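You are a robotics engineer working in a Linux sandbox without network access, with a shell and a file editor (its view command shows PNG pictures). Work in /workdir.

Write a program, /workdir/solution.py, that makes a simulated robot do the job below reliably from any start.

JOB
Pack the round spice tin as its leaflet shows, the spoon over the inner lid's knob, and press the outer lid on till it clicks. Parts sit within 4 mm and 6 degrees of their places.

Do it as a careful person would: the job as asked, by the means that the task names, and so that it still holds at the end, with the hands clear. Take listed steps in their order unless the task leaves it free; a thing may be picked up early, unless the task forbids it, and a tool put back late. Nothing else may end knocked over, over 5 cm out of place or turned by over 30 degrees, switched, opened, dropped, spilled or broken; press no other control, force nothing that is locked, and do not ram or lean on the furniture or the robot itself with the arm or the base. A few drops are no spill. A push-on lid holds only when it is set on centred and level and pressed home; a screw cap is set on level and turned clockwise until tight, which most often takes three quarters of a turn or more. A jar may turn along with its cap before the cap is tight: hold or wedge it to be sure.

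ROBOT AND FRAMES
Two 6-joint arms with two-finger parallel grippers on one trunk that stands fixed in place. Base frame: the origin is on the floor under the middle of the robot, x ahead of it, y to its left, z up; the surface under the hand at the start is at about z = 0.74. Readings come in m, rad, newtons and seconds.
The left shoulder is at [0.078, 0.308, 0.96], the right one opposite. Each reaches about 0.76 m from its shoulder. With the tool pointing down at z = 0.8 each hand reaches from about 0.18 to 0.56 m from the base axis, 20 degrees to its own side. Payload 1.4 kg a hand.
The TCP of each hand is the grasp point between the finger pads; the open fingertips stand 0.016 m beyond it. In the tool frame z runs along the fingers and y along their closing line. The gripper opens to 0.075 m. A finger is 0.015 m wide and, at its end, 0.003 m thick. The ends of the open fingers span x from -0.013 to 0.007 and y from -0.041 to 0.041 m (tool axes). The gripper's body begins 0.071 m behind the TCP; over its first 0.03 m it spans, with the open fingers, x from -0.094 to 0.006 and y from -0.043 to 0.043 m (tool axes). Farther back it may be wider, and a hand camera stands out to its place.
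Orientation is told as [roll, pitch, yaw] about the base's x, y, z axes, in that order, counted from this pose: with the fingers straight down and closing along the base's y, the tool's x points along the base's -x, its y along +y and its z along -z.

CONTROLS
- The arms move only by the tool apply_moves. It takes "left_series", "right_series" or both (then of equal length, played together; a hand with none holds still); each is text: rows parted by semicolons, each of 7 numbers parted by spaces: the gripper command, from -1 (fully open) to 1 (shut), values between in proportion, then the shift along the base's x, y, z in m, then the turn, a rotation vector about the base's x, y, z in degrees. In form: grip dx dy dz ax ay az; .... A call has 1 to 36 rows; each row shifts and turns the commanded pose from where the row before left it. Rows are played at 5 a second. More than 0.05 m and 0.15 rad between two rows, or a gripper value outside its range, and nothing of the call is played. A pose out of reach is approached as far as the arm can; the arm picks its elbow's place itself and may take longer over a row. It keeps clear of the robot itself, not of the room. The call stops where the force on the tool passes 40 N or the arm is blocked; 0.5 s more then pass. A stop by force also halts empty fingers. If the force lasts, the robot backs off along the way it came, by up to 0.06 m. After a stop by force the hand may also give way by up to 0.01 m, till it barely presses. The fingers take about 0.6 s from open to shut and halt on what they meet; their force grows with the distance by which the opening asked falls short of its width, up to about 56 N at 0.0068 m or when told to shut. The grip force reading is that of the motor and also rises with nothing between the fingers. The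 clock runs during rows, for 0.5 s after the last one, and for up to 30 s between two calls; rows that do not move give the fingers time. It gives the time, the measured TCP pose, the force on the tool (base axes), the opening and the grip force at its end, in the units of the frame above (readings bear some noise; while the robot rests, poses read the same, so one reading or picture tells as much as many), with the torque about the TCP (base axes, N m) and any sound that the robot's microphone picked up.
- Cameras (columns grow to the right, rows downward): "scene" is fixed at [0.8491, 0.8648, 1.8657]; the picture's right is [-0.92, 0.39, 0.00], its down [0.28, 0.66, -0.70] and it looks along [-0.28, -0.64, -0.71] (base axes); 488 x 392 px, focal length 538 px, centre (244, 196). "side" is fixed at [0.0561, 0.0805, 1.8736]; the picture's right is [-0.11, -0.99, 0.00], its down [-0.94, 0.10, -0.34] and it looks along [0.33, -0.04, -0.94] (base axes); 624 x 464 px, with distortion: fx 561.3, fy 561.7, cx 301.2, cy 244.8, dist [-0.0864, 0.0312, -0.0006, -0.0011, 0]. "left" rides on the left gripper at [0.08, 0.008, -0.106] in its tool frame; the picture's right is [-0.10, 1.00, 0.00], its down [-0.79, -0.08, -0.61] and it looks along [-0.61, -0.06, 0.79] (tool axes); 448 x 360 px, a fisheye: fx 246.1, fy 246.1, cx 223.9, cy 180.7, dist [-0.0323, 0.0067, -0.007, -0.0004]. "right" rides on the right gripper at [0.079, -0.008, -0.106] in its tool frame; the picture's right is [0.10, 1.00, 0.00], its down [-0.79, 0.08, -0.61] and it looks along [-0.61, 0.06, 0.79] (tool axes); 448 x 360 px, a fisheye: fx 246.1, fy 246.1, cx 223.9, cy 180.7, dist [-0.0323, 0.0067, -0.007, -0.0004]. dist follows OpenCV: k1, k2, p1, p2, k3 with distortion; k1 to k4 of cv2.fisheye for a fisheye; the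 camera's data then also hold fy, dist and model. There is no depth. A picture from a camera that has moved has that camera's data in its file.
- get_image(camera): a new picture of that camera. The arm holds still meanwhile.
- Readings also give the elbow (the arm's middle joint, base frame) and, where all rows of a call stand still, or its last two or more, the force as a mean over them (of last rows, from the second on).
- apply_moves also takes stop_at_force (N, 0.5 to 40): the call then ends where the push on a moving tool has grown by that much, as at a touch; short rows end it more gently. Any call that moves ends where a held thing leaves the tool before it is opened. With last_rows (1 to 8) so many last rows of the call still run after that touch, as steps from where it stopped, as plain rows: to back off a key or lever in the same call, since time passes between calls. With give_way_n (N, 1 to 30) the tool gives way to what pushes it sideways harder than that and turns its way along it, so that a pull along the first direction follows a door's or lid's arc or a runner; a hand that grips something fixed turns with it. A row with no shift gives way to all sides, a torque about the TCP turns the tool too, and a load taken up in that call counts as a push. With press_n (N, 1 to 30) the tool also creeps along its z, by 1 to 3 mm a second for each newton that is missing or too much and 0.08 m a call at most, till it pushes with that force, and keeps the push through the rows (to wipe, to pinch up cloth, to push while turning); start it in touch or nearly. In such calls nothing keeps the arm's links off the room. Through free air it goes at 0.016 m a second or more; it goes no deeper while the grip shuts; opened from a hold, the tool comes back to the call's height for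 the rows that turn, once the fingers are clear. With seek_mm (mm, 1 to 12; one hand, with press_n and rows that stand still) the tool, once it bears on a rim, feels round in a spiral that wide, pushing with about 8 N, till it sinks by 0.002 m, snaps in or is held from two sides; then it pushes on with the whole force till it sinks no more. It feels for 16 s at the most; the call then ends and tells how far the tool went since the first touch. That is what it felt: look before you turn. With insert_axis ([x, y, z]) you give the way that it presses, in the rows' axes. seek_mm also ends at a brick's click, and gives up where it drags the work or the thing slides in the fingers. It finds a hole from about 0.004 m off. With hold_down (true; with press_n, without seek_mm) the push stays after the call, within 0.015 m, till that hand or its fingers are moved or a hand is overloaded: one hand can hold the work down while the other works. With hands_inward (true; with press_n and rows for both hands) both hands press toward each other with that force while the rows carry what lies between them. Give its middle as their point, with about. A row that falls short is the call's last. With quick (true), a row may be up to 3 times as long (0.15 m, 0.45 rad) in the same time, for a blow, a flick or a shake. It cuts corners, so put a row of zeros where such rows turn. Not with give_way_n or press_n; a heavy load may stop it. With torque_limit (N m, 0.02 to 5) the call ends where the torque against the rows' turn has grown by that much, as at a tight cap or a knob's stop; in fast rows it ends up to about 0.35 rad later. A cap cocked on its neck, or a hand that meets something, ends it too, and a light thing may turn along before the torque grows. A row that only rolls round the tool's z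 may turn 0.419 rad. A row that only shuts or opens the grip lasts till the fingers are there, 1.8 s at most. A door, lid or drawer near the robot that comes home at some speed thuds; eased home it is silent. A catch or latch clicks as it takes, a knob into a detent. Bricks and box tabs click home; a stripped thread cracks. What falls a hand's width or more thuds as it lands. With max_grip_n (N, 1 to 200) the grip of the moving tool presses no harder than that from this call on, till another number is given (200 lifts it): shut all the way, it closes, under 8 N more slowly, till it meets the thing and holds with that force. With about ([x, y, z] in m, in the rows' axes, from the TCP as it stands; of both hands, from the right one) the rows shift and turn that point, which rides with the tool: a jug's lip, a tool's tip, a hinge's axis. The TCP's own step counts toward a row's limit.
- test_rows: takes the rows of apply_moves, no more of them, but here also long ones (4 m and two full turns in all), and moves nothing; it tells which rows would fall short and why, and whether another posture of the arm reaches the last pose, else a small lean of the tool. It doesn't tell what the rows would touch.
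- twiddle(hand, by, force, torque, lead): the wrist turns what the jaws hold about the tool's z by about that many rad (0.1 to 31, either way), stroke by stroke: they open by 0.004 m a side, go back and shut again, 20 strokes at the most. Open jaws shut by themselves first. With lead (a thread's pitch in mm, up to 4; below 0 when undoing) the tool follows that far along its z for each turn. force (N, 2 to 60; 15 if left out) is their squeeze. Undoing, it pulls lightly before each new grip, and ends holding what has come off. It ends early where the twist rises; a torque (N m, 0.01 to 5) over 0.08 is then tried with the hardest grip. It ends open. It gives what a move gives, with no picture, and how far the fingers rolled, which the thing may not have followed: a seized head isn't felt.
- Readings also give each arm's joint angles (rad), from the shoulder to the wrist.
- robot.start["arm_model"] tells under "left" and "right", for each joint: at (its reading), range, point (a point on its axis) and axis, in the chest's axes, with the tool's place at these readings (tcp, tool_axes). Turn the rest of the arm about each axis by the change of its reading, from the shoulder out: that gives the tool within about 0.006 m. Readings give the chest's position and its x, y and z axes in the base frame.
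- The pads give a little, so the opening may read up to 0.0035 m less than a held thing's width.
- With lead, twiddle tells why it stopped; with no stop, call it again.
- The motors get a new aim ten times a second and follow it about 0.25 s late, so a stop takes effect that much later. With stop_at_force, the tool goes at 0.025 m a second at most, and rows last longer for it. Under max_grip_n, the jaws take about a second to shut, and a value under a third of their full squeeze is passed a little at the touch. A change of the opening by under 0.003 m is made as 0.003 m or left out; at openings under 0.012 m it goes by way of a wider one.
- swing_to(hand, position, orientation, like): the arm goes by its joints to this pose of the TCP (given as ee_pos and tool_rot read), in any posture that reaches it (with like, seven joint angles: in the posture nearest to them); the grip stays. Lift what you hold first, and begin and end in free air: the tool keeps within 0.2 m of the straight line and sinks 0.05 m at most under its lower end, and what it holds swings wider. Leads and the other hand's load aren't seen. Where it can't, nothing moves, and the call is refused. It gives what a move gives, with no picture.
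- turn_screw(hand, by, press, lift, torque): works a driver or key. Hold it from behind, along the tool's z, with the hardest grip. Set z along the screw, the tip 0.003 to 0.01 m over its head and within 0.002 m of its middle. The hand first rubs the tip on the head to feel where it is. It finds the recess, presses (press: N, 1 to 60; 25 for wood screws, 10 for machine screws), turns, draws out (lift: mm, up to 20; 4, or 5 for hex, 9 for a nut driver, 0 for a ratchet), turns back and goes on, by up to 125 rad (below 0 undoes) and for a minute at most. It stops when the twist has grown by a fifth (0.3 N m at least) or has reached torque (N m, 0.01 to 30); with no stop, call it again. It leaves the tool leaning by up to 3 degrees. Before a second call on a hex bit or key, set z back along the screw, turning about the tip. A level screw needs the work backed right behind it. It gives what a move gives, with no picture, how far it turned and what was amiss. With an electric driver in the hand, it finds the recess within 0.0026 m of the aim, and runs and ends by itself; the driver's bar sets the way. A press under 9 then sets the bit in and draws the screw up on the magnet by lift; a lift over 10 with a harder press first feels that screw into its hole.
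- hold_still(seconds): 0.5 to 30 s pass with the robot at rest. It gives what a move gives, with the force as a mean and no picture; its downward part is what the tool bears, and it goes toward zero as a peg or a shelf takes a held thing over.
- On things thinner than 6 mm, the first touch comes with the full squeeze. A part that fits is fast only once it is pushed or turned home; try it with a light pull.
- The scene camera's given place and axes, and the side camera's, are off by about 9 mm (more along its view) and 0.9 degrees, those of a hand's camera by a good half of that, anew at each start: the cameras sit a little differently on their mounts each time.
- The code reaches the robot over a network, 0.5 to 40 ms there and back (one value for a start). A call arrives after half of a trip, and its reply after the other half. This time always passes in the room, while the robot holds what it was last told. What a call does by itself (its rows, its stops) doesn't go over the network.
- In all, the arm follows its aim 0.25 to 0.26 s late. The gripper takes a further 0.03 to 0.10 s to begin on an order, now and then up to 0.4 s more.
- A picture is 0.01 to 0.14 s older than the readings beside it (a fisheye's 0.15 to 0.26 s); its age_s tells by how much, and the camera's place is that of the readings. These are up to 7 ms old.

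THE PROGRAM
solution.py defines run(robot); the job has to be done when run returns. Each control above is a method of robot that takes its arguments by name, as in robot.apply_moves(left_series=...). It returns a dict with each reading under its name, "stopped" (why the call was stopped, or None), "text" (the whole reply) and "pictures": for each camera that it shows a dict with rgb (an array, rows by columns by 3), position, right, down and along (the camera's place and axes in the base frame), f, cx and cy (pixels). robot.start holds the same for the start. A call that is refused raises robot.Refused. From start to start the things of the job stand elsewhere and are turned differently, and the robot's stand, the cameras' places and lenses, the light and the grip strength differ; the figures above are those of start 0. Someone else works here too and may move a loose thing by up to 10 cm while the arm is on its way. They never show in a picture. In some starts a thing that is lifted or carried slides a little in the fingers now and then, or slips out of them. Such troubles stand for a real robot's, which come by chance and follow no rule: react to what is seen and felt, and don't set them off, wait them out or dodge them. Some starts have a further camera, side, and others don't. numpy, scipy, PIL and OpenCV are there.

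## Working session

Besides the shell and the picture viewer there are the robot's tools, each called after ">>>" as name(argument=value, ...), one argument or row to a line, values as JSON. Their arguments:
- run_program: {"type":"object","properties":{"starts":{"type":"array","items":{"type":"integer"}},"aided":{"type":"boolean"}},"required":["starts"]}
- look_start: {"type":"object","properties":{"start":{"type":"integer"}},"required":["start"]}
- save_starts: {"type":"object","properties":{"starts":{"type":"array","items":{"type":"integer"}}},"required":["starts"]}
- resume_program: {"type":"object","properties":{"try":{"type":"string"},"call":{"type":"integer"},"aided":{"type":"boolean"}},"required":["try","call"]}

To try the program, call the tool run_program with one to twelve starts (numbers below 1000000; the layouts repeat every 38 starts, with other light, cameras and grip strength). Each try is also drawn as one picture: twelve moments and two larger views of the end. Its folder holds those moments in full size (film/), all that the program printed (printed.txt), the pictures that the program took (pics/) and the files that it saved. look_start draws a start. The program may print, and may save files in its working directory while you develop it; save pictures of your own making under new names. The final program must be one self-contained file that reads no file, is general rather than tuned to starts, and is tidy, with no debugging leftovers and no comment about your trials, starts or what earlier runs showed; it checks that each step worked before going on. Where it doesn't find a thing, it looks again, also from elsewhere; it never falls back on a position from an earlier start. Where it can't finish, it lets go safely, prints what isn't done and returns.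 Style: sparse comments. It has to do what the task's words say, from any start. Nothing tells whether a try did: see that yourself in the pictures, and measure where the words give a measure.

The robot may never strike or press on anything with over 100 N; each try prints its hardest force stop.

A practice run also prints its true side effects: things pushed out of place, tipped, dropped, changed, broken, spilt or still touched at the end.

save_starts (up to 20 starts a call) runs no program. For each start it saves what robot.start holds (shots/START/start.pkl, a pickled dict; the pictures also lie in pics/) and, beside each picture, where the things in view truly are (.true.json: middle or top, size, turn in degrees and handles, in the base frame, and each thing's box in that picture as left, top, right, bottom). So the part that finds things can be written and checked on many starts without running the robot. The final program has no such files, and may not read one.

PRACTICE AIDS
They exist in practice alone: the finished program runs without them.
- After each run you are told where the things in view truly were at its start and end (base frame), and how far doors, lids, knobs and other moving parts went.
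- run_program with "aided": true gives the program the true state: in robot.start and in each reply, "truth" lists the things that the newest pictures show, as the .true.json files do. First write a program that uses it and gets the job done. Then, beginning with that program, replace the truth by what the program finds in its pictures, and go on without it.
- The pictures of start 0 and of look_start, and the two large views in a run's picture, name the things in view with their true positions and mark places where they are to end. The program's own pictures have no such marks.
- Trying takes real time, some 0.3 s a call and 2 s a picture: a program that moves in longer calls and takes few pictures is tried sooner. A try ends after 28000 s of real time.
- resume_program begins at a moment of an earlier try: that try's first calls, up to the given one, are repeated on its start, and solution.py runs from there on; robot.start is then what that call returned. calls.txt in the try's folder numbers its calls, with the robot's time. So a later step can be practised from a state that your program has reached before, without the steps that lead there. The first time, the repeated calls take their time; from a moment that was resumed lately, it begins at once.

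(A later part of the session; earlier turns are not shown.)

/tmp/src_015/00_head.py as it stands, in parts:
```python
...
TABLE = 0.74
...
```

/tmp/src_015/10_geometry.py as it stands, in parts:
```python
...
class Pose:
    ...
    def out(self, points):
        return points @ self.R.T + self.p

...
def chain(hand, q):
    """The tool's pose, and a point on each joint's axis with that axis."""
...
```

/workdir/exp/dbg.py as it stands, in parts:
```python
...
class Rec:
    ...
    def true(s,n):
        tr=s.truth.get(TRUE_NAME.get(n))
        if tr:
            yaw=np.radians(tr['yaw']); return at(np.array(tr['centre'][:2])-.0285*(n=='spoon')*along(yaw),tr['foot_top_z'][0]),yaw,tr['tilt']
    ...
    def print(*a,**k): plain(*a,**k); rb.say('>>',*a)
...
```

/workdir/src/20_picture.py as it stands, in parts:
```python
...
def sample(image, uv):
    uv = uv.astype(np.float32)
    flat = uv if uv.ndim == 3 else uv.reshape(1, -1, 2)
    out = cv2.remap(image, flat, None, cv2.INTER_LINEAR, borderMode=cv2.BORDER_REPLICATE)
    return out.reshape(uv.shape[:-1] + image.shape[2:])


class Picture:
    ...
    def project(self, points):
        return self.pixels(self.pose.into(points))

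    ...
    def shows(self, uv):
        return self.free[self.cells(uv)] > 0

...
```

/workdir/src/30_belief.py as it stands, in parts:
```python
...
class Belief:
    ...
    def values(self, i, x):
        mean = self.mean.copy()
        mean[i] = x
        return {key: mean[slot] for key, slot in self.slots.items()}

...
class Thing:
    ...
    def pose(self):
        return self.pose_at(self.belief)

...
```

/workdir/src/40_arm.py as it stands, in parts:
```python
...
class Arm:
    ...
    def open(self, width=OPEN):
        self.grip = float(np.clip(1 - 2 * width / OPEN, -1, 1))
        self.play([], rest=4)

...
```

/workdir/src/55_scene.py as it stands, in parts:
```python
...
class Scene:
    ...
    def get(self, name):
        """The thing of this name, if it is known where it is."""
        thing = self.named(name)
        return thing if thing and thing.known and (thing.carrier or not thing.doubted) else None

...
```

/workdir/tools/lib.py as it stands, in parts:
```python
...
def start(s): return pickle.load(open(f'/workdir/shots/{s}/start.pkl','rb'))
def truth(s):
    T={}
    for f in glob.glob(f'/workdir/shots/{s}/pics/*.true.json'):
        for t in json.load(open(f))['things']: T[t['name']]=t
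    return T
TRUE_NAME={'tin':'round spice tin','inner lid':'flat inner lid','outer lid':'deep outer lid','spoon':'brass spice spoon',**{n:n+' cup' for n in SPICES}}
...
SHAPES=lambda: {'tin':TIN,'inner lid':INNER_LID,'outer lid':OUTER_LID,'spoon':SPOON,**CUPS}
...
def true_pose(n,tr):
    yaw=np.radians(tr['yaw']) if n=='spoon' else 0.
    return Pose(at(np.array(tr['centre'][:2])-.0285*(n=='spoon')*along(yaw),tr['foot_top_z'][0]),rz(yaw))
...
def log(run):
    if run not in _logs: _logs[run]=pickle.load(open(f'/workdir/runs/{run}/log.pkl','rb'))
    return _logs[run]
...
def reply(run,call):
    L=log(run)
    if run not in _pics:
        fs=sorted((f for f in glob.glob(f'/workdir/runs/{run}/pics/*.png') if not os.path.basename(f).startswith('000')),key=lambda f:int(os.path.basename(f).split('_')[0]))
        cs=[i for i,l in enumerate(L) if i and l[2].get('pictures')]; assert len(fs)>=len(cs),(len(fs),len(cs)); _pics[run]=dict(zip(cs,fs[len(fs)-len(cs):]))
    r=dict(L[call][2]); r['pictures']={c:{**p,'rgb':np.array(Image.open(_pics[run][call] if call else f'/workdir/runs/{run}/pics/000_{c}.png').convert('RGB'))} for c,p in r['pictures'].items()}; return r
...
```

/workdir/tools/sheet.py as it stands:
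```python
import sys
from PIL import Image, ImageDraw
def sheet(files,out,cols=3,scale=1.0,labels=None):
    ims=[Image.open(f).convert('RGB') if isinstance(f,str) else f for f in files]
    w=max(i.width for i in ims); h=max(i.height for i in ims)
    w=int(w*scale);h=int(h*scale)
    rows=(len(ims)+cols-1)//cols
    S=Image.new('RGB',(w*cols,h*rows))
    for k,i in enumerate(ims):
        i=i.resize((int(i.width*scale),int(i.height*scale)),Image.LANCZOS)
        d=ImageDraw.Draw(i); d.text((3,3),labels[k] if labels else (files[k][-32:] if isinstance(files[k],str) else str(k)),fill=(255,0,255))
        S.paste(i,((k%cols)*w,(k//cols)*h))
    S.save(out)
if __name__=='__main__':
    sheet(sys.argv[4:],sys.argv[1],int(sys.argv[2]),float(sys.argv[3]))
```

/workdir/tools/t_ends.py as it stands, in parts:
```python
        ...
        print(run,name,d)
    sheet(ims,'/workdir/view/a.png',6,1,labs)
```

```bash
cd /workdir/tools; grep -h '!!' ../runs/014_start*/trace.txt ../runs/016_start*/trace.txt | sed -E 's/^ *[0-9]+ //' | sed -E 's/[0-9.-]+/N/g' | cut -c1-200 | sort | uniq -c | sort -rn | head -20; grep -n -B3 -A3 '!!' ../runs/014_start1/trace.txt | cut -c1-220 | head -60
```

```text
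     39 !! None ['stops so far: N']
      6 !! None ['heard: snap']
      5 !! stopped in row N (right hand): the held thing left the tool; the commanded pose is now the measured one ['stopped in row N (right hand): the held thing left the tool; the commanded pose is now the 
      4 !! stopped in row N (right hand): the arm was blocked; the commanded pose is now the measured one ['the right forearm leant on something, up to N N', 'stops so far: N', 'stopped in row N (right hand):
      3 !! None ['the right forearm leant on something, up to N N', 'stops so far: N']
      1 !! stopped in row N (left hand): the held thing left the tool; the commanded pose is now the measured one ['stopped in row N (left hand): the held thing left the tool; the commanded pose is now the me
      1 !! None ['heard: snap', 'stops so far: N']
305-331   mv take miss [ -0.8   1.5   0.3] z 3 Fz 2.5
306-333   mv take miss [  2.3  -1.0   1.2] z 73 Fz -2.1
307-334 r take<fetch             spoon est[-242.5  59.3  74.2] m0.86/-1.00 tilt1.1 err[ -1.2  -0.6   2.2] t1 yaw0.6 F[  0.5   0.1  -2.1] w9.0 0.2s 
308:335 !! stopped in row 19 (right hand): the arm was blocked; the commanded pose is now the measured one ['the right forearm leant on something, up to 11 N', 'stops so far: 1', 'stopped in row 19 (right hand): the arm 
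309-335   mv travel miss [ -5.3   3.2  10.0] z 65 Fz -0.2
310-336 r set_down<fetch         spoon est[-83.0 -218.1  65.0] m0.97/1.00 tilt0.8 err[ -0.3  -0.5   3.0] t1 yaw0.0 F[  0.5   0.0  -0.2] w9.0 0.3s 
311:337 !! stopped in row 5 (right hand): the arm was blocked; the commanded pose is now the measured one ['the right forearm leant on something, up to 14 N', 'stops so far: 2', 'stopped in row 5 (right hand): the arm wa
312-337   mv land miss [ -3.4   2.4  35.4] z 40 Fz 0.7
313-338 r land<set_down          spoon est[-81.9 -219.2  40.7] m0.97/-1.00 tilt0.9 err[ -1.2  -0.7   2.7] t1 yaw0.2 F[  1.5   0.6   0.7] w9.0 0.3s 
314:339 !! stopped in row 4 (right hand): the arm was blocked; the commanded pose is now the measured one ['the right forearm leant on something, up to 10 N', 'stops so far: 3', 'stopped in row 4 (right hand): the arm wa
315-339   mv land miss [ -1.6   2.3  28.5] z 28 Fz 0.1
316:340 !! stopped in row 4 (right hand): the arm was blocked; the commanded pose is now the measured one ['the right forearm leant on something, up to 11 N', 'stops so far: 4', 'stopped in row 4 (right hand): the arm wa
317-340   mv land miss [ -0.7   3.0  22.4] z 22 Fz -0.4
318:341 !! None ['the right forearm leant on something, up to 6 N', 'stops so far: 4']
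319-341   mv land miss [  0.5   3.7   0.7] z 1 Fz 1.6
320:342 !! None ['the right forearm leant on something, up to 4 N', 'stops so far: 4']
321:343 !! None ['the right forearm leant on something, up to 5 N', 'stops so far: 4']
322-343   mv release miss [ -2.9   0.0  -1.9] z 60 Fz -1.3
323-344 r release<set_down<fetch spoon est[-77.6 -219.8   0.7] m0.86/1.00 err[ -1.4  -0.4   0.7] t0 yaw0.5 F[ -0.1   0.2  -1.3] w27.1 0.4s 
324-344 PLAN spoon right cost 5.3 pitch 8 turned 0 yaw 36 x 0.026 spot None
325:345 !! None ['stops so far: 4']
326:346 !! None ['stops so far: 4']
327-346   mv travel miss [  1.5  -2.7  -1.0] z 56 Fz 1.3
328-347 r check<take<fetch       spoon est[-77.3 -219.7   0.8] m0.97/-1.00 err[ -1.1  -0.3   0.8] t0 yaw0.4 F[ -0.6   0.2   1.3] w29.9 0.1s 
329:348 !! None ['stops so far: 4']
330-348   mv take miss [ -3.1  -0.9  -4.5] z 18 Fz 0.9
331-349 r check<take<fetch       spoon est[-77.2 -219.7   0.8] m0.98/-1.00 err[ -1.0  -0.3   0.8] t0 yaw0.4 F[ -0.4  -0.7   0.9] w29.9 0.1s 
332:350 !! None ['stops so far: 4']
333-350   mv settle miss [ -0.5  -0.4   0.4] z 23 Fz -0.8
334:351 !! None ['stops so far: 4']
335-351   mv take miss [  0.4   0.3   0.8] z 3 Fz 1.6
336:352 !! None ['stops so far: 4']
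337:353 !! None ['stops so far: 4']
338-353   mv take miss [  0.3  -0.2   2.5] z 75 Fz -0.7
339-354 r take<fetch             spoon est[-75.9 -220.0  75.0] m0.90/-1.00 tilt0.7 err[ -0.2  -0.4   1.0] t0 yaw-0.3 F[ -1.2   0.3  -0.7] w9.0 0.3s 
340:355 !! None ['stops so far: 4']
341-355   mv travel miss [  0.5   0.6  -1.8] z 78 Fz 1.6
342-356 r                        spoon est[  1.3   0.5  78.0] m0.84/0.81 tilt0.4 err[ -0.7  -0.8   2.0] t1 yaw-0.1 F[  0.5  -0.5   1.6] w9.0 0.3s 
343:357 !! None ['stops so far: 4']
344-357   mv settle miss [  1.0  -0.4  -2.6] z 70 Fz 0.7
345:358 !! None ['stops so far: 4']
346-358   mv settle miss [  0.3   0.3   1.7] z 74 Fz -0.9
347-359 r align<pass_edge        spoon est[  1.5  -0.0  74.5] m0.84/0.86 tilt0.4 err[ -0.5  -0.3   1.5] t1 yaw-0.4 F[ -2.0  -1.1  -0.9] w9.0 0.3s 
348:360 !! None ['stops so far: 4']
349-360   mv pass_edg miss [ -1.1   0.0  -1.5] z 59 Fz 1.2
350:361 !! None ['stops so far: 4']
351-361   mv land miss [ -0.9   0.4  -2.0] z 51 Fz 0.2
352-362 r land                   spoon est[  0.3  -0.4  51.8] m0.91/0.98 tilt0.3 err[ -0.7  -0.6   0.8] t0 yaw-0.3 F[  0.4   0.2   0.2] w9.0 0.3s 
353:363 !! None ['stops so far: 4']
354-363   mv land miss [ -0.4   0.7   1.0] z 49 Fz 2.0
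355:364 !! None ['stops so far: 4']
356:365 !! None ['stops so far: 4']
357-365   mv release miss [  0.0  -1.4   0.2] z 106 Fz -0.6
358-366 r release                spoon est[  0.5  -0.3  49.7] m1.00/0.93 err[ -0.5  -0.5   0.7] t0 yaw-0.1 F[  0.2   0.3  -0.6] w20.9 0.4s 
359-366 PLAN outer lid right cost 3.4 pitch 30 turned -14 yaw 16 x 0.000 spot None
360:367 !! None ['stops so far: 4']
361:368 !! None ['stops so far: 4']
362-368   mv travel miss [  3.4  -1.1   2.1] z 93 Fz 0.6
363-369 r check<take<fetch       outer est[159.8 -246.1   0.6] m0.86/-1.00 err[ -0.2  -0.1   0.6] t0 F[ -1.4   0.1   0.6] w58.1 0.0s 
364:370 !! None ['stops so far: 4']
```

```bash
cd /workdir/tools; export OMP_NUM_THREADS=1; grep -l leant ../runs/*/trace.txt ../runs/*/calls.txt ../runs/*/printed.txt 2>/dev/null; cat > t_lean.py <<'E'
from lib import *
np.set_printoptions(precision=3)
L=log('014_start1')
for c in range(333,346):
    r=L[c][2]
    if 'right_ee_pos' not in r: continue
    q=np.delete(r['right_joint angles'],2); pose,P,A=chain('right',q)
    print(c,q,'tcp',pose.p,'elbow',P[2],'wrist1',P[3],'wrist2',P[4],'leant' in r['text'])
print(L[335][2]['text'])
E
python3 t_lean.py; grep -n -E '^ *(33[3-9]|34[0-4])' ../runs/014_start1/calls.txt | cut -c1-150; ls ../runs/014_start1/film
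```

```text
../runs/014_start1/trace.txt
333 [0.442 0.421 2.07  0.974 1.307 0.665] tcp [ 0.228 -0.143  0.838] elbow [ 0.176 -0.245  1.201] wrist1 [ 0.353 -0.161  1.042] wrist2 [ 0.332 -0.171  0.972] False
335 [-0.56   0.862  1.36   1.293  1.361  0.59 ] tcp [ 0.373 -0.427  0.829] elbow [ 0.247 -0.417  1.132] wrist1 [ 0.443 -0.54   1.031] wrist2 [ 0.42  -0.526  0.962] True
337 [-0.559  0.909  1.374  1.229  1.367  0.59 ] tcp [ 0.375 -0.429  0.805] elbow [ 0.254 -0.421  1.122] wrist1 [ 0.444 -0.54   1.008] wrist2 [ 0.421 -0.526  0.939] True
339 [-0.559  0.932  1.377  1.196  1.368  0.59 ] tcp [ 0.376 -0.43   0.793] elbow [ 0.257 -0.423  1.117] wrist1 [ 0.445 -0.541  0.997] wrist2 [ 0.422 -0.527  0.928] True
340 [-0.559  0.942  1.382  1.175  1.361  0.588] tcp [ 0.378 -0.43   0.787] elbow [ 0.258 -0.424  1.115] wrist1 [ 0.444 -0.54   0.991] wrist2 [ 0.422 -0.527  0.922] True
341 [-0.562  0.983  1.398  1.11   1.358  0.595] tcp [ 0.378 -0.43   0.765] elbow [ 0.263 -0.428  1.106] wrist1 [ 0.443 -0.541  0.97 ] wrist2 [ 0.421 -0.527  0.901] True
342 [-0.562  0.983  1.398  1.11   1.356  0.595] tcp [ 0.378 -0.43   0.766] elbow [ 0.263 -0.428  1.106] wrist1 [ 0.443 -0.541  0.97 ] wrist2 [ 0.421 -0.527  0.901] True
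343 [-0.557  0.883  1.361  1.264  1.356  0.597] tcp [ 0.377 -0.427  0.819] elbow [ 0.25  -0.418  1.128] wrist1 [ 0.444 -0.539  1.022] wrist2 [ 0.422 -0.525  0.953] True
345 [-0.559  0.883  1.353  1.278  1.356  0.595] tcp [ 0.376 -0.428  0.822] elbow [ 0.25  -0.419  1.128] wrist1 [ 0.445 -0.541  1.024] wrist2 [ 0.422 -0.526  0.955] False
time_s: 603.8
left_ee_pos: [0.2824, 0.4324, 0.9776]
left_tool_rot: [0.005, 0.019, 0.483]
left_wrist_force: [0.6, 0.8, -0.2]
left_mean force: [0.16, 0.57, -1.16]
left_ft_torque: [-0.02, 0.01, 0.03]
left_grip_width: 0.0728
left_gripper_force: 0.0
left_joint angles: [-0.525, 0.133, 0.0, 1.696, 1.33, 1.576, -0.042]
left_elbow: [0.108, 0.328, 1.222]
right_ee_pos: [0.3736, -0.4275, 0.8288]
right_tool_rot: [-0.045, 0.423, -1.201]
right_wrist_force: [0.5, 0.0, -0.2]
right_mean force: [-0.99, 2.49, 0.66]
right_ft_torque: [0.01, 0.03, 0.03]
right_grip_width: 0.009
right_gripper_force: 41.4
right_joint angles: [-0.56, 0.862, 0.0, 1.36, 1.293, 1.361, 0.59]
right_elbow: [0.2468, -0.417, 1.1321]
right joints allow a turn about the tool's z of: [1.396, -2.793]
the right forearm leant on something, up to 11 N
chest position: [-0.0001, -0.0001, 0.96]
chest axes: [[1.0, 0.0, 0.0], [0.0, 1.0, 0.0], [0.0, 0.0, 1.0]]
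stops so far: 1
stopped in row 19 (right hand): the arm was blocked; the commanded pose is now the measured one
333:333 599.4 s apply_moves
334:334 599.4 s get_image
335:335 603.8 s apply_moves
336:336 603.8 s get_image
337:337 605.6 s apply_moves
338:338 605.6 s get_image
339:339 607.1 s apply_moves
340:340 608.3 s apply_moves
341:341 610.1 s apply_moves
342:342 611.6 s apply_moves
343:343 614.6 s apply_moves
344:344 614.6 s get_image
00_0s.png
01_28s.png
02_69s.png
03_93s.png
04_123s.png
05_161s.png
06_218s.png
07_280s.png
08_349s.png
09_434s.png
10_569s.png
11_706s.png
```

```bash
cd /workdir/tools; export OMP_NUM_THREADS=1; python3 - <<'E'
from lib import *
ims=[Image.open(f'/workdir/shots/{s}/pics/000_scene.png').convert('RGB') for s in (1,0,2,3)]+[Image.fromarray(reply('014_start1',c)['pictures']['right']['rgb']) for c in (336,344)]
sheet(ims,'/workdir/view/a.png',3,1,['1','0','2','3','336','344'])
E
ls ../shots/1/pics; python3 -c "
import json,glob
for f in glob.glob('/workdir/shots/1/pics/*.true.json'):
    d=json.load(open(f)); print(f,[ (t['name'],t['centre'],t.get('size')) for t in d['things']])" | cut -c1-2500
```

```text
000_left.json
000_left.png
000_left.true.json
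000_right.json
000_right.png
000_right.true.json
000_scene.json
000_scene.png
000_scene.true.json
000_side.json
000_side.png
000_side.true.json
/workdir/shots/1/pics/000_side.true.json [('round spice tin', [0.446, -0.192, 0.768], [0.18, 0.18, 0.056]), ('salt cup', [0.359, 0.143, 0.761], [0.056, 0.056, 0.042]), ('turmeric cup', [0.328, 0.033, 0.761], [0.056, 0.056, 0.042]), ('chilli cup', [0.571, 0.195, 0.761], [0.056, 0.056, 0.042]), ('fenugreek cup', [0.563, 0.003, 0.761], [0.056, 0.056, 0.042]), ('cumin cup', [0.463, 0.144, 0.761], [0.056, 0.056, 0.042]), ('coriander cup', [0.434, 0.054, 0.761], [0.056, 0.056, 0.042]), ('pepper cup', [0.284, -0.249, 0.761], [0.056, 0.056, 0.042]), ('flat inner lid', [0.397, -0.468, 0.751], [0.172, 0.172, 0.022]), ('brass spice spoon', [0.229, -0.14, 0.747], [0.083, 0.03, 0.014]), ('deep outer lid', [0.606, -0.438, 0.765], [0.188, 0.188, 0.05]), ('upright skewer', [0.525, 0.465, 0.82], [0.028, 0.027, 0.132]), ('three-armed handle', [0.587, 0.34, 0.756], [0.097, 0.086, 0.032]), ('upright skewer', [0.595, 0.465, 0.82], [0.028, 0.027, 0.132]), ('skewer peg board', [0.595, 0.465, 0.751], [0.07, 0.21, 0.023]), ('upright skewer', [0.665, 0.465, 0.82], [0.028, 0.027, 0.132])]
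/workdir/shots/1/pics/000_scene.true.json [('round spice tin', [0.446, -0.192, 0.768], [0.18, 0.18, 0.056]), ('salt cup', [0.359, 0.143, 0.761], [0.056, 0.056, 0.042]), ('turmeric cup', [0.328, 0.033, 0.761], [0.056, 0.056, 0.042]), ('chilli cup', [0.571, 0.195, 0.761], [0.056, 0.056, 0.042]), ('fenugreek cup', [0.563, 0.003, 0.761], [0.056, 0.056, 0.042]), ('cumin cup', [0.463, 0.144, 0.761], [0.056, 0.056, 0.042]), ('coriander cup', [0.434, 0.054, 0.761], [0.056, 0.056, 0.042]), ('pepper cup', [0.284, -0.249, 0.761], [0.056, 0.056, 0.042]), ('flat inner lid', [0.397, -0.468, 0.751], [0.172, 0.172, 0.022]), ('brass spice spoon', [0.229, -0.14, 0.747], [0.083, 0.03, 0.014]), ('deep outer lid', [0.606, -0.438, 0.765], [0.188, 0.188, 0.05]), ('upright skewer', [0.525, 0.465, 0.82], [0.028, 0.027, 0.132]), ('three-armed handle', [0.587, 0.34, 0.756], [0.097, 0.086, 0.032]), ('upright skewer', [0.595, 0.465, 0.82], [0.028, 0.027, 0.132]), ('skewer peg board', [0.595, 0.465, 0.751], [0.07, 0.21, 0.023]), ('upright skewer', [0.665, 0.465, 0.82], [0.028, 0.027, 0.132])]
/workdir/shots/1/pics/000_right.true.json [('round spice tin', [0.446, -0.192, 0.768], [0.18, 0.18, 0.056]), ('salt cup', [0.359, 0.143, 0.761], [0.056, 0.056, 0.042]), ('turmeric cup', [0.328, 0.033, 0.761], [0.056, 0.056, 0.042]), ('chilli cup', [0.571, 0.195, 0.761], [0.056, 0.056, 0.042]), ('fenugreek cup', [0.563, 0.003, 0.761], [0.056, 0.056, 0.042]), ('cumin cup', [0.463, 0.144, 0.761], [0.056, 0.056, 0.042]), ('coriander cup', [0.434, 0.054, 0.761], [0.056, 0.056, 0.042]), ('pepper cup', [0.284, -0.249, 0.761], [0.056, 0.056, 0.042]), ('flat inner lid', [0.397, -0.468, 0.751], [0.172, 0.172, 0.022]), ('brass spice spoon', [0.229, -0.14, 0.747], [0.083, 0.03, 0.014]), ('deep outer lid', [0.606, -0.438, 0.765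], [0.188, 0.188, 0.05]), ('upright skewer', [0.525, 0.465, 0.82], [0.028, 0.027, 0.132]), ('three-armed handle', [0.587, 0.34, 0.756], [0.097, 0.086, 0.032]), ('upright skewer', [0.595, 0.465, 0.82], [0.028, 0.027, 0.132]), ('skewer peg board', [0.595, 0.465, 0.751], [0.07, 0.21, 0.023]), ('upright skewer', [0.665, 0.465, 0.82], [0.028, 0.027, 0.132])]
/workdir/shots/1/pics/000_left.true.json [('round spice tin', [0.446, -0.192, 0.768], [0.18, 0.18, 0.056]), ('salt cup', [0.359, 0.143, 0.761], [0.056, 0.056, 0.042]), ('turmeric cup', [0.328, 0.033, 0.761], [0.056, 0.056, 0.042]), ('chilli cup', [0.571, 0.195, 0.761], [0.056, 0.056, 0.042]), ('fenugreek cup', [0.563, 0.003, 0.761], [0.056, 0.056, 0.042]), ('cumin cup', [0.463, 0.144, 0.761], [0.056, 0.056, 0.042]), ('coriander cup', [0.434, 0.054, 0.761], [0.056, 0.056, 0.042]), ('pepper cup', [0.284, -0.249, 0.761], [0.056, 0.056, 0.042]), ('flat inner lid', [0.397, -0.468, 0.751], [0.172, 0.172, 0.022]), ('brass spice spoon', [0.229, -0.14, 0.747], [0.083, 0.03, 0.014]), ('deep outer lid', [0.606, -0.438, 0.765], [0.188, 0.188, 0.05]), ('upright skewer', [0.525, 0.465, 0.82], [0.028, 0.027, 0.132]), ('three-armed handle', [0.587, 0.34, 0.756], [0.097, 0.086, 0.032]), ('upright skewer', [0.595, 0.465, 0.82], [0.028, 0.027, 0.132]), ('skewer peg board', [0.595, 0.465, 0.751], [0.07, 0.21, 0.023]), ('upright skewer', [0.665, 0.465, 0.82], [0.028, 0.027, 0.132])]
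```

View /workdir/view/a.png

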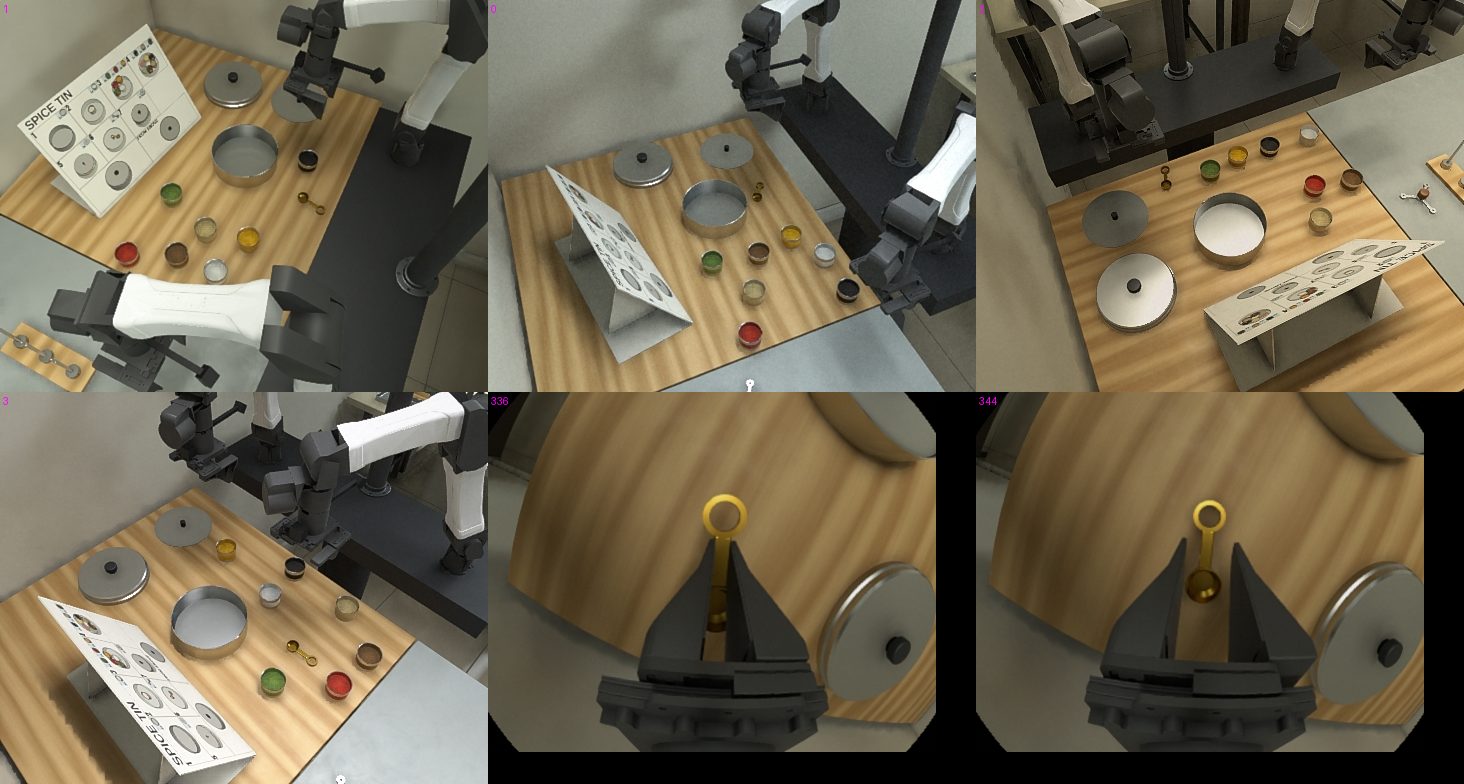

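```bash
cd /workdir/tools; export OMP_NUM_THREADS=1; cat > t_wall.py <<'E'
from lib import *
ims=[];labs=[]
for s in range(38):
    st=start(s); pic=Picture(st['pictures']['scene'])
    y,x=np.meshgrid(np.arange(-.30,-.78,-.003),np.arange(.95,.05,-.003)); P=np.stack([x,y,np.full(x.shape,TABLE)],-1); uv=pic.project(P)
    im=(sample(pic.rgb,uv)*pic.shows(uv)[...,None]).clip(0,255).astype(np.uint8)
    for yy in (-.5,-.6,-.7): im[::4,int(round((-.30-yy)/.003))]=(255,0,255)
    for xx in (.2,.4,.6): im[int(round((.95-xx)/.003)),::4]=(0,255,255)
    ims.append(Image.fromarray(im)); labs.append(str(s))
sheet(ims,'/workdir/view/a.png',10,1,labs)
E
python3 t_wall.py
```

```text
(no output)
```

View /workdir/view/a.png

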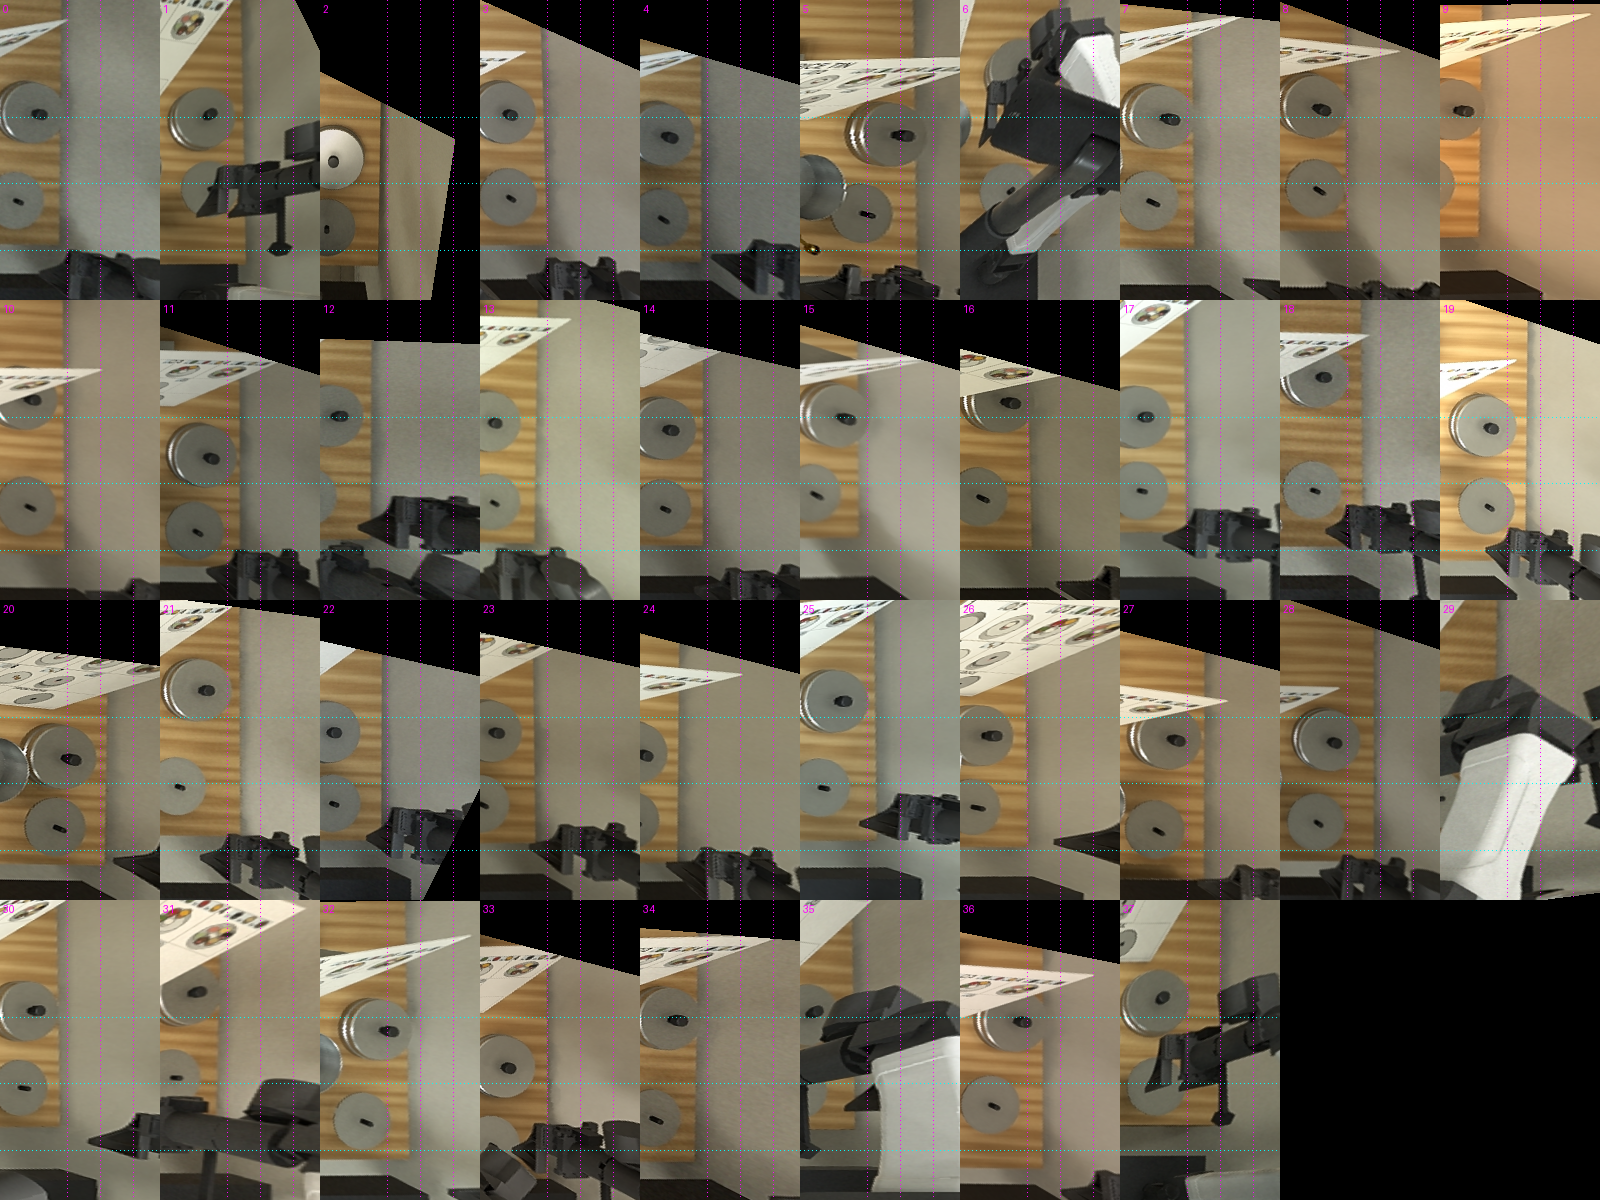

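```bash
cd /workdir/tools; export OMP_NUM_THREADS=1; cat > t_box.py <<'E'
from lib import *
for s in range(38):
    T=truth(s); H=np.vstack([true_pose(n,T[m]).out(SHAPES()[n].hull) for n,m in TRUE_NAME.items()]); lo,hi=H.min(0),H.max(0)
    O=[t for f in glob.glob(f'/workdir/shots/{s}/pics/*.true.json') for t in json.load(open(f))['things'] if t['name'] not in TRUE_NAME.values() and 'spice tin leaflet'!=t['name']]
    O={(t['name'],tuple(t['centre'])):t for t in O}.values()
    near=sorted(O,key=lambda t:t['centre'][1]-max(t['size'][:2])/2)
    tall=[t for t in near if t['centre'][2]+t['size'][2]/2>.80]
    f=lambda t:'%s x%.2f y%.2f top%.2f'%(t['name'][:14],t['centre'][0],t['centre'][1]-t['size'][1]/2,t['centre'][2]+t['size'][2]/2)
    print(s,'x %.2f..%.2f y %.3f..%.2f'%(lo[0],hi[0],lo[1],hi[1]),'|',f(near[0]) if near else '','|',f(tall[0]) if tall else '')
ims=[];labs=[]
for s in range(38):
    st=start(s); pic=Picture(st['pictures']['scene']); T=truth(s); H=np.vstack([true_pose(n,T[m]).out(SHAPES()[n].hull) for n,m in TRUE_NAME.items()]); lo,hi=H.min(0),H.max(0)
    y,x=np.meshgrid(np.arange(.7,-.7,-.0045),np.arange(.95,.05,-.0045)); P=np.stack([x,y,np.full(x.shape,TABLE)],-1); uv=pic.project(P)
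    im=(sample(pic.rgb,uv)*pic.shows(uv)[...,None]).clip(0,255).astype(np.uint8)
    cv2.rectangle(im,(int((.7-hi[1])/.0045),int((.95-hi[0])/.0045)),(int((.7-lo[1])/.0045),int((.95-lo[0])/.0045)),(255,0,255),1)
    ims.append(Image.fromarray(im)); labs.append(str(s))
sheet(ims,'/workdir/view/a.png',6,1,labs)
E
python3 t_box.py
```

```text
0 x 0.26..0.71 y -0.460..0.33 | three-armed ha x0.64 y0.40 top0.77 | upright skewer x0.57 y0.55 top0.89
1 x 0.19..0.70 y -0.551..0.22 | three-armed ha x0.59 y0.30 top0.77 | upright skewer x0.53 y0.45 top0.89
2 x 0.18..0.59 y -0.430..0.32 | three-armed ha x0.59 y0.40 top0.77 | upright skewer x0.53 y0.55 top0.89
3 x 0.24..0.71 y -0.446..0.31 |  | 
4 x 0.17..0.65 y -0.434..0.30 | three-armed ha x0.59 y0.40 top0.77 | upright skewer x0.53 y0.55 top0.89
5 x 0.21..0.67 y -0.562..0.21 |  | 
6 x 0.23..0.77 y -0.539..0.17 | three-armed ha x0.64 y0.30 top0.77 | upright skewer x0.57 y0.45 top0.89
7 x 0.27..0.70 y -0.443..0.32 | three-armed ha x0.64 y0.40 top0.77 | upright skewer x0.57 y0.55 top0.89
8 x 0.29..0.74 y -0.467..0.30 | three-armed ha x0.69 y0.40 top0.77 | upright skewer x0.62 y0.55 top0.89
9 x 0.28..0.73 y -0.445..0.33 | three-armed ha x0.64 y0.40 top0.77 | upright skewer x0.57 y0.55 top0.89
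10 x 0.22..0.77 y -0.447..0.30 | three-armed ha x0.64 y0.40 top0.77 | upright skewer x0.57 y0.55 top0.89
11 x 0.19..0.61 y -0.491..0.26 | three-armed ha x0.59 y0.35 top0.77 | upright skewer x0.53 y0.50 top0.89
12 x 0.23..0.68 y -0.419..0.29 |  | 
13 x 0.26..0.76 y -0.428..0.30 | three-armed ha x0.64 y0.40 top0.77 | upright skewer x0.57 y0.55 top0.89
14 x 0.24..0.66 y -0.437..0.29 | three-armed ha x0.64 y0.40 top0.77 | upright skewer x0.57 y0.55 top0.89
15 x 0.27..0.76 y -0.470..0.31 | three-armed ha x0.64 y0.40 top0.77 | upright skewer x0.57 y0.55 top0.89
16 x 0.20..0.76 y -0.455..0.33 | three-armed ha x0.64 y0.40 top0.77 | upright skewer x0.57 y0.55 top0.89
17 x 0.27..0.70 y -0.419..0.28 | upright skewer x0.62 y0.55 top0.89 | upright skewer x0.62 y0.55 top0.89
18 x 0.25..0.82 y -0.462..0.24 | three-armed ha x0.64 y0.35 top0.77 | upright skewer x0.57 y0.50 top0.89
19 x 0.24..0.67 y -0.539..0.26 | three-armed ha x0.59 y0.30 top0.77 | upright skewer x0.53 y0.45 top0.89
20 x 0.20..0.58 y -0.515..0.19 | three-armed ha x0.59 y0.30 top0.77 | upright skewer x0.53 y0.45 top0.89
21 x 0.29..0.79 y -0.475..0.25 | three-armed ha x0.69 y0.35 top0.77 | upright skewer x0.62 y0.50 top0.89
22 x 0.25..0.65 y -0.410..0.29 | three-armed ha x0.64 y0.40 top0.77 | upright skewer x0.57 y0.55 top0.89
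23 x 0.24..0.65 y -0.413..0.30 | three-armed ha x0.64 y0.40 top0.77 | upright skewer x0.57 y0.55 top0.89
24 x 0.22..0.66 y -0.413..0.31 | three-armed ha x0.59 y0.40 top0.77 | upright skewer x0.53 y0.55 top0.89
25 x 0.23..0.72 y -0.425..0.31 | three-armed ha x0.64 y0.40 top0.77 | upright skewer x0.57 y0.55 top0.89
26 x 0.26..0.75 y -0.437..0.25 | three-armed ha x0.64 y0.35 top0.77 | upright skewer x0.57 y0.50 top0.89
27 x 0.16..0.63 y -0.485..0.28 | three-armed ha x0.54 y0.35 top0.77 | upright skewer x0.47 y0.50 top0.89
28 x 0.17..0.63 y -0.512..0.18 | three-armed ha x0.59 y0.30 top0.77 | upright skewer x0.53 y0.45 top0.89
29 x 0.25..0.67 y -0.385..0.27 |  | 
30 x 0.27..0.71 y -0.485..0.23 | three-armed ha x0.69 y0.35 top0.77 | upright skewer x0.62 y0.50 top0.89
31 x 0.23..0.76 y -0.440..0.32 |  | 
32 x 0.20..0.66 y -0.550..0.23 | three-armed ha x0.59 y0.30 top0.77 | upright skewer x0.53 y0.45 top0.89
33 x 0.15..0.58 y -0.419..0.30 |  | 
34 x 0.16..0.69 y -0.448..0.30 | three-armed ha x0.59 y0.40 top0.77 | upright skewer x0.53 y0.55 top0.89
35 x 0.28..0.73 y -0.396..0.32 |  | 
36 x 0.20..0.70 y -0.508..0.26 | three-armed ha x0.59 y0.35 top0.77 | upright skewer x0.53 y0.50 top0.89
37 x 0.29..0.75 y -0.477..0.20 | upright skewer x0.62 y0.45 top0.89 | upright skewer x0.62 y0.45 top0.89
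```

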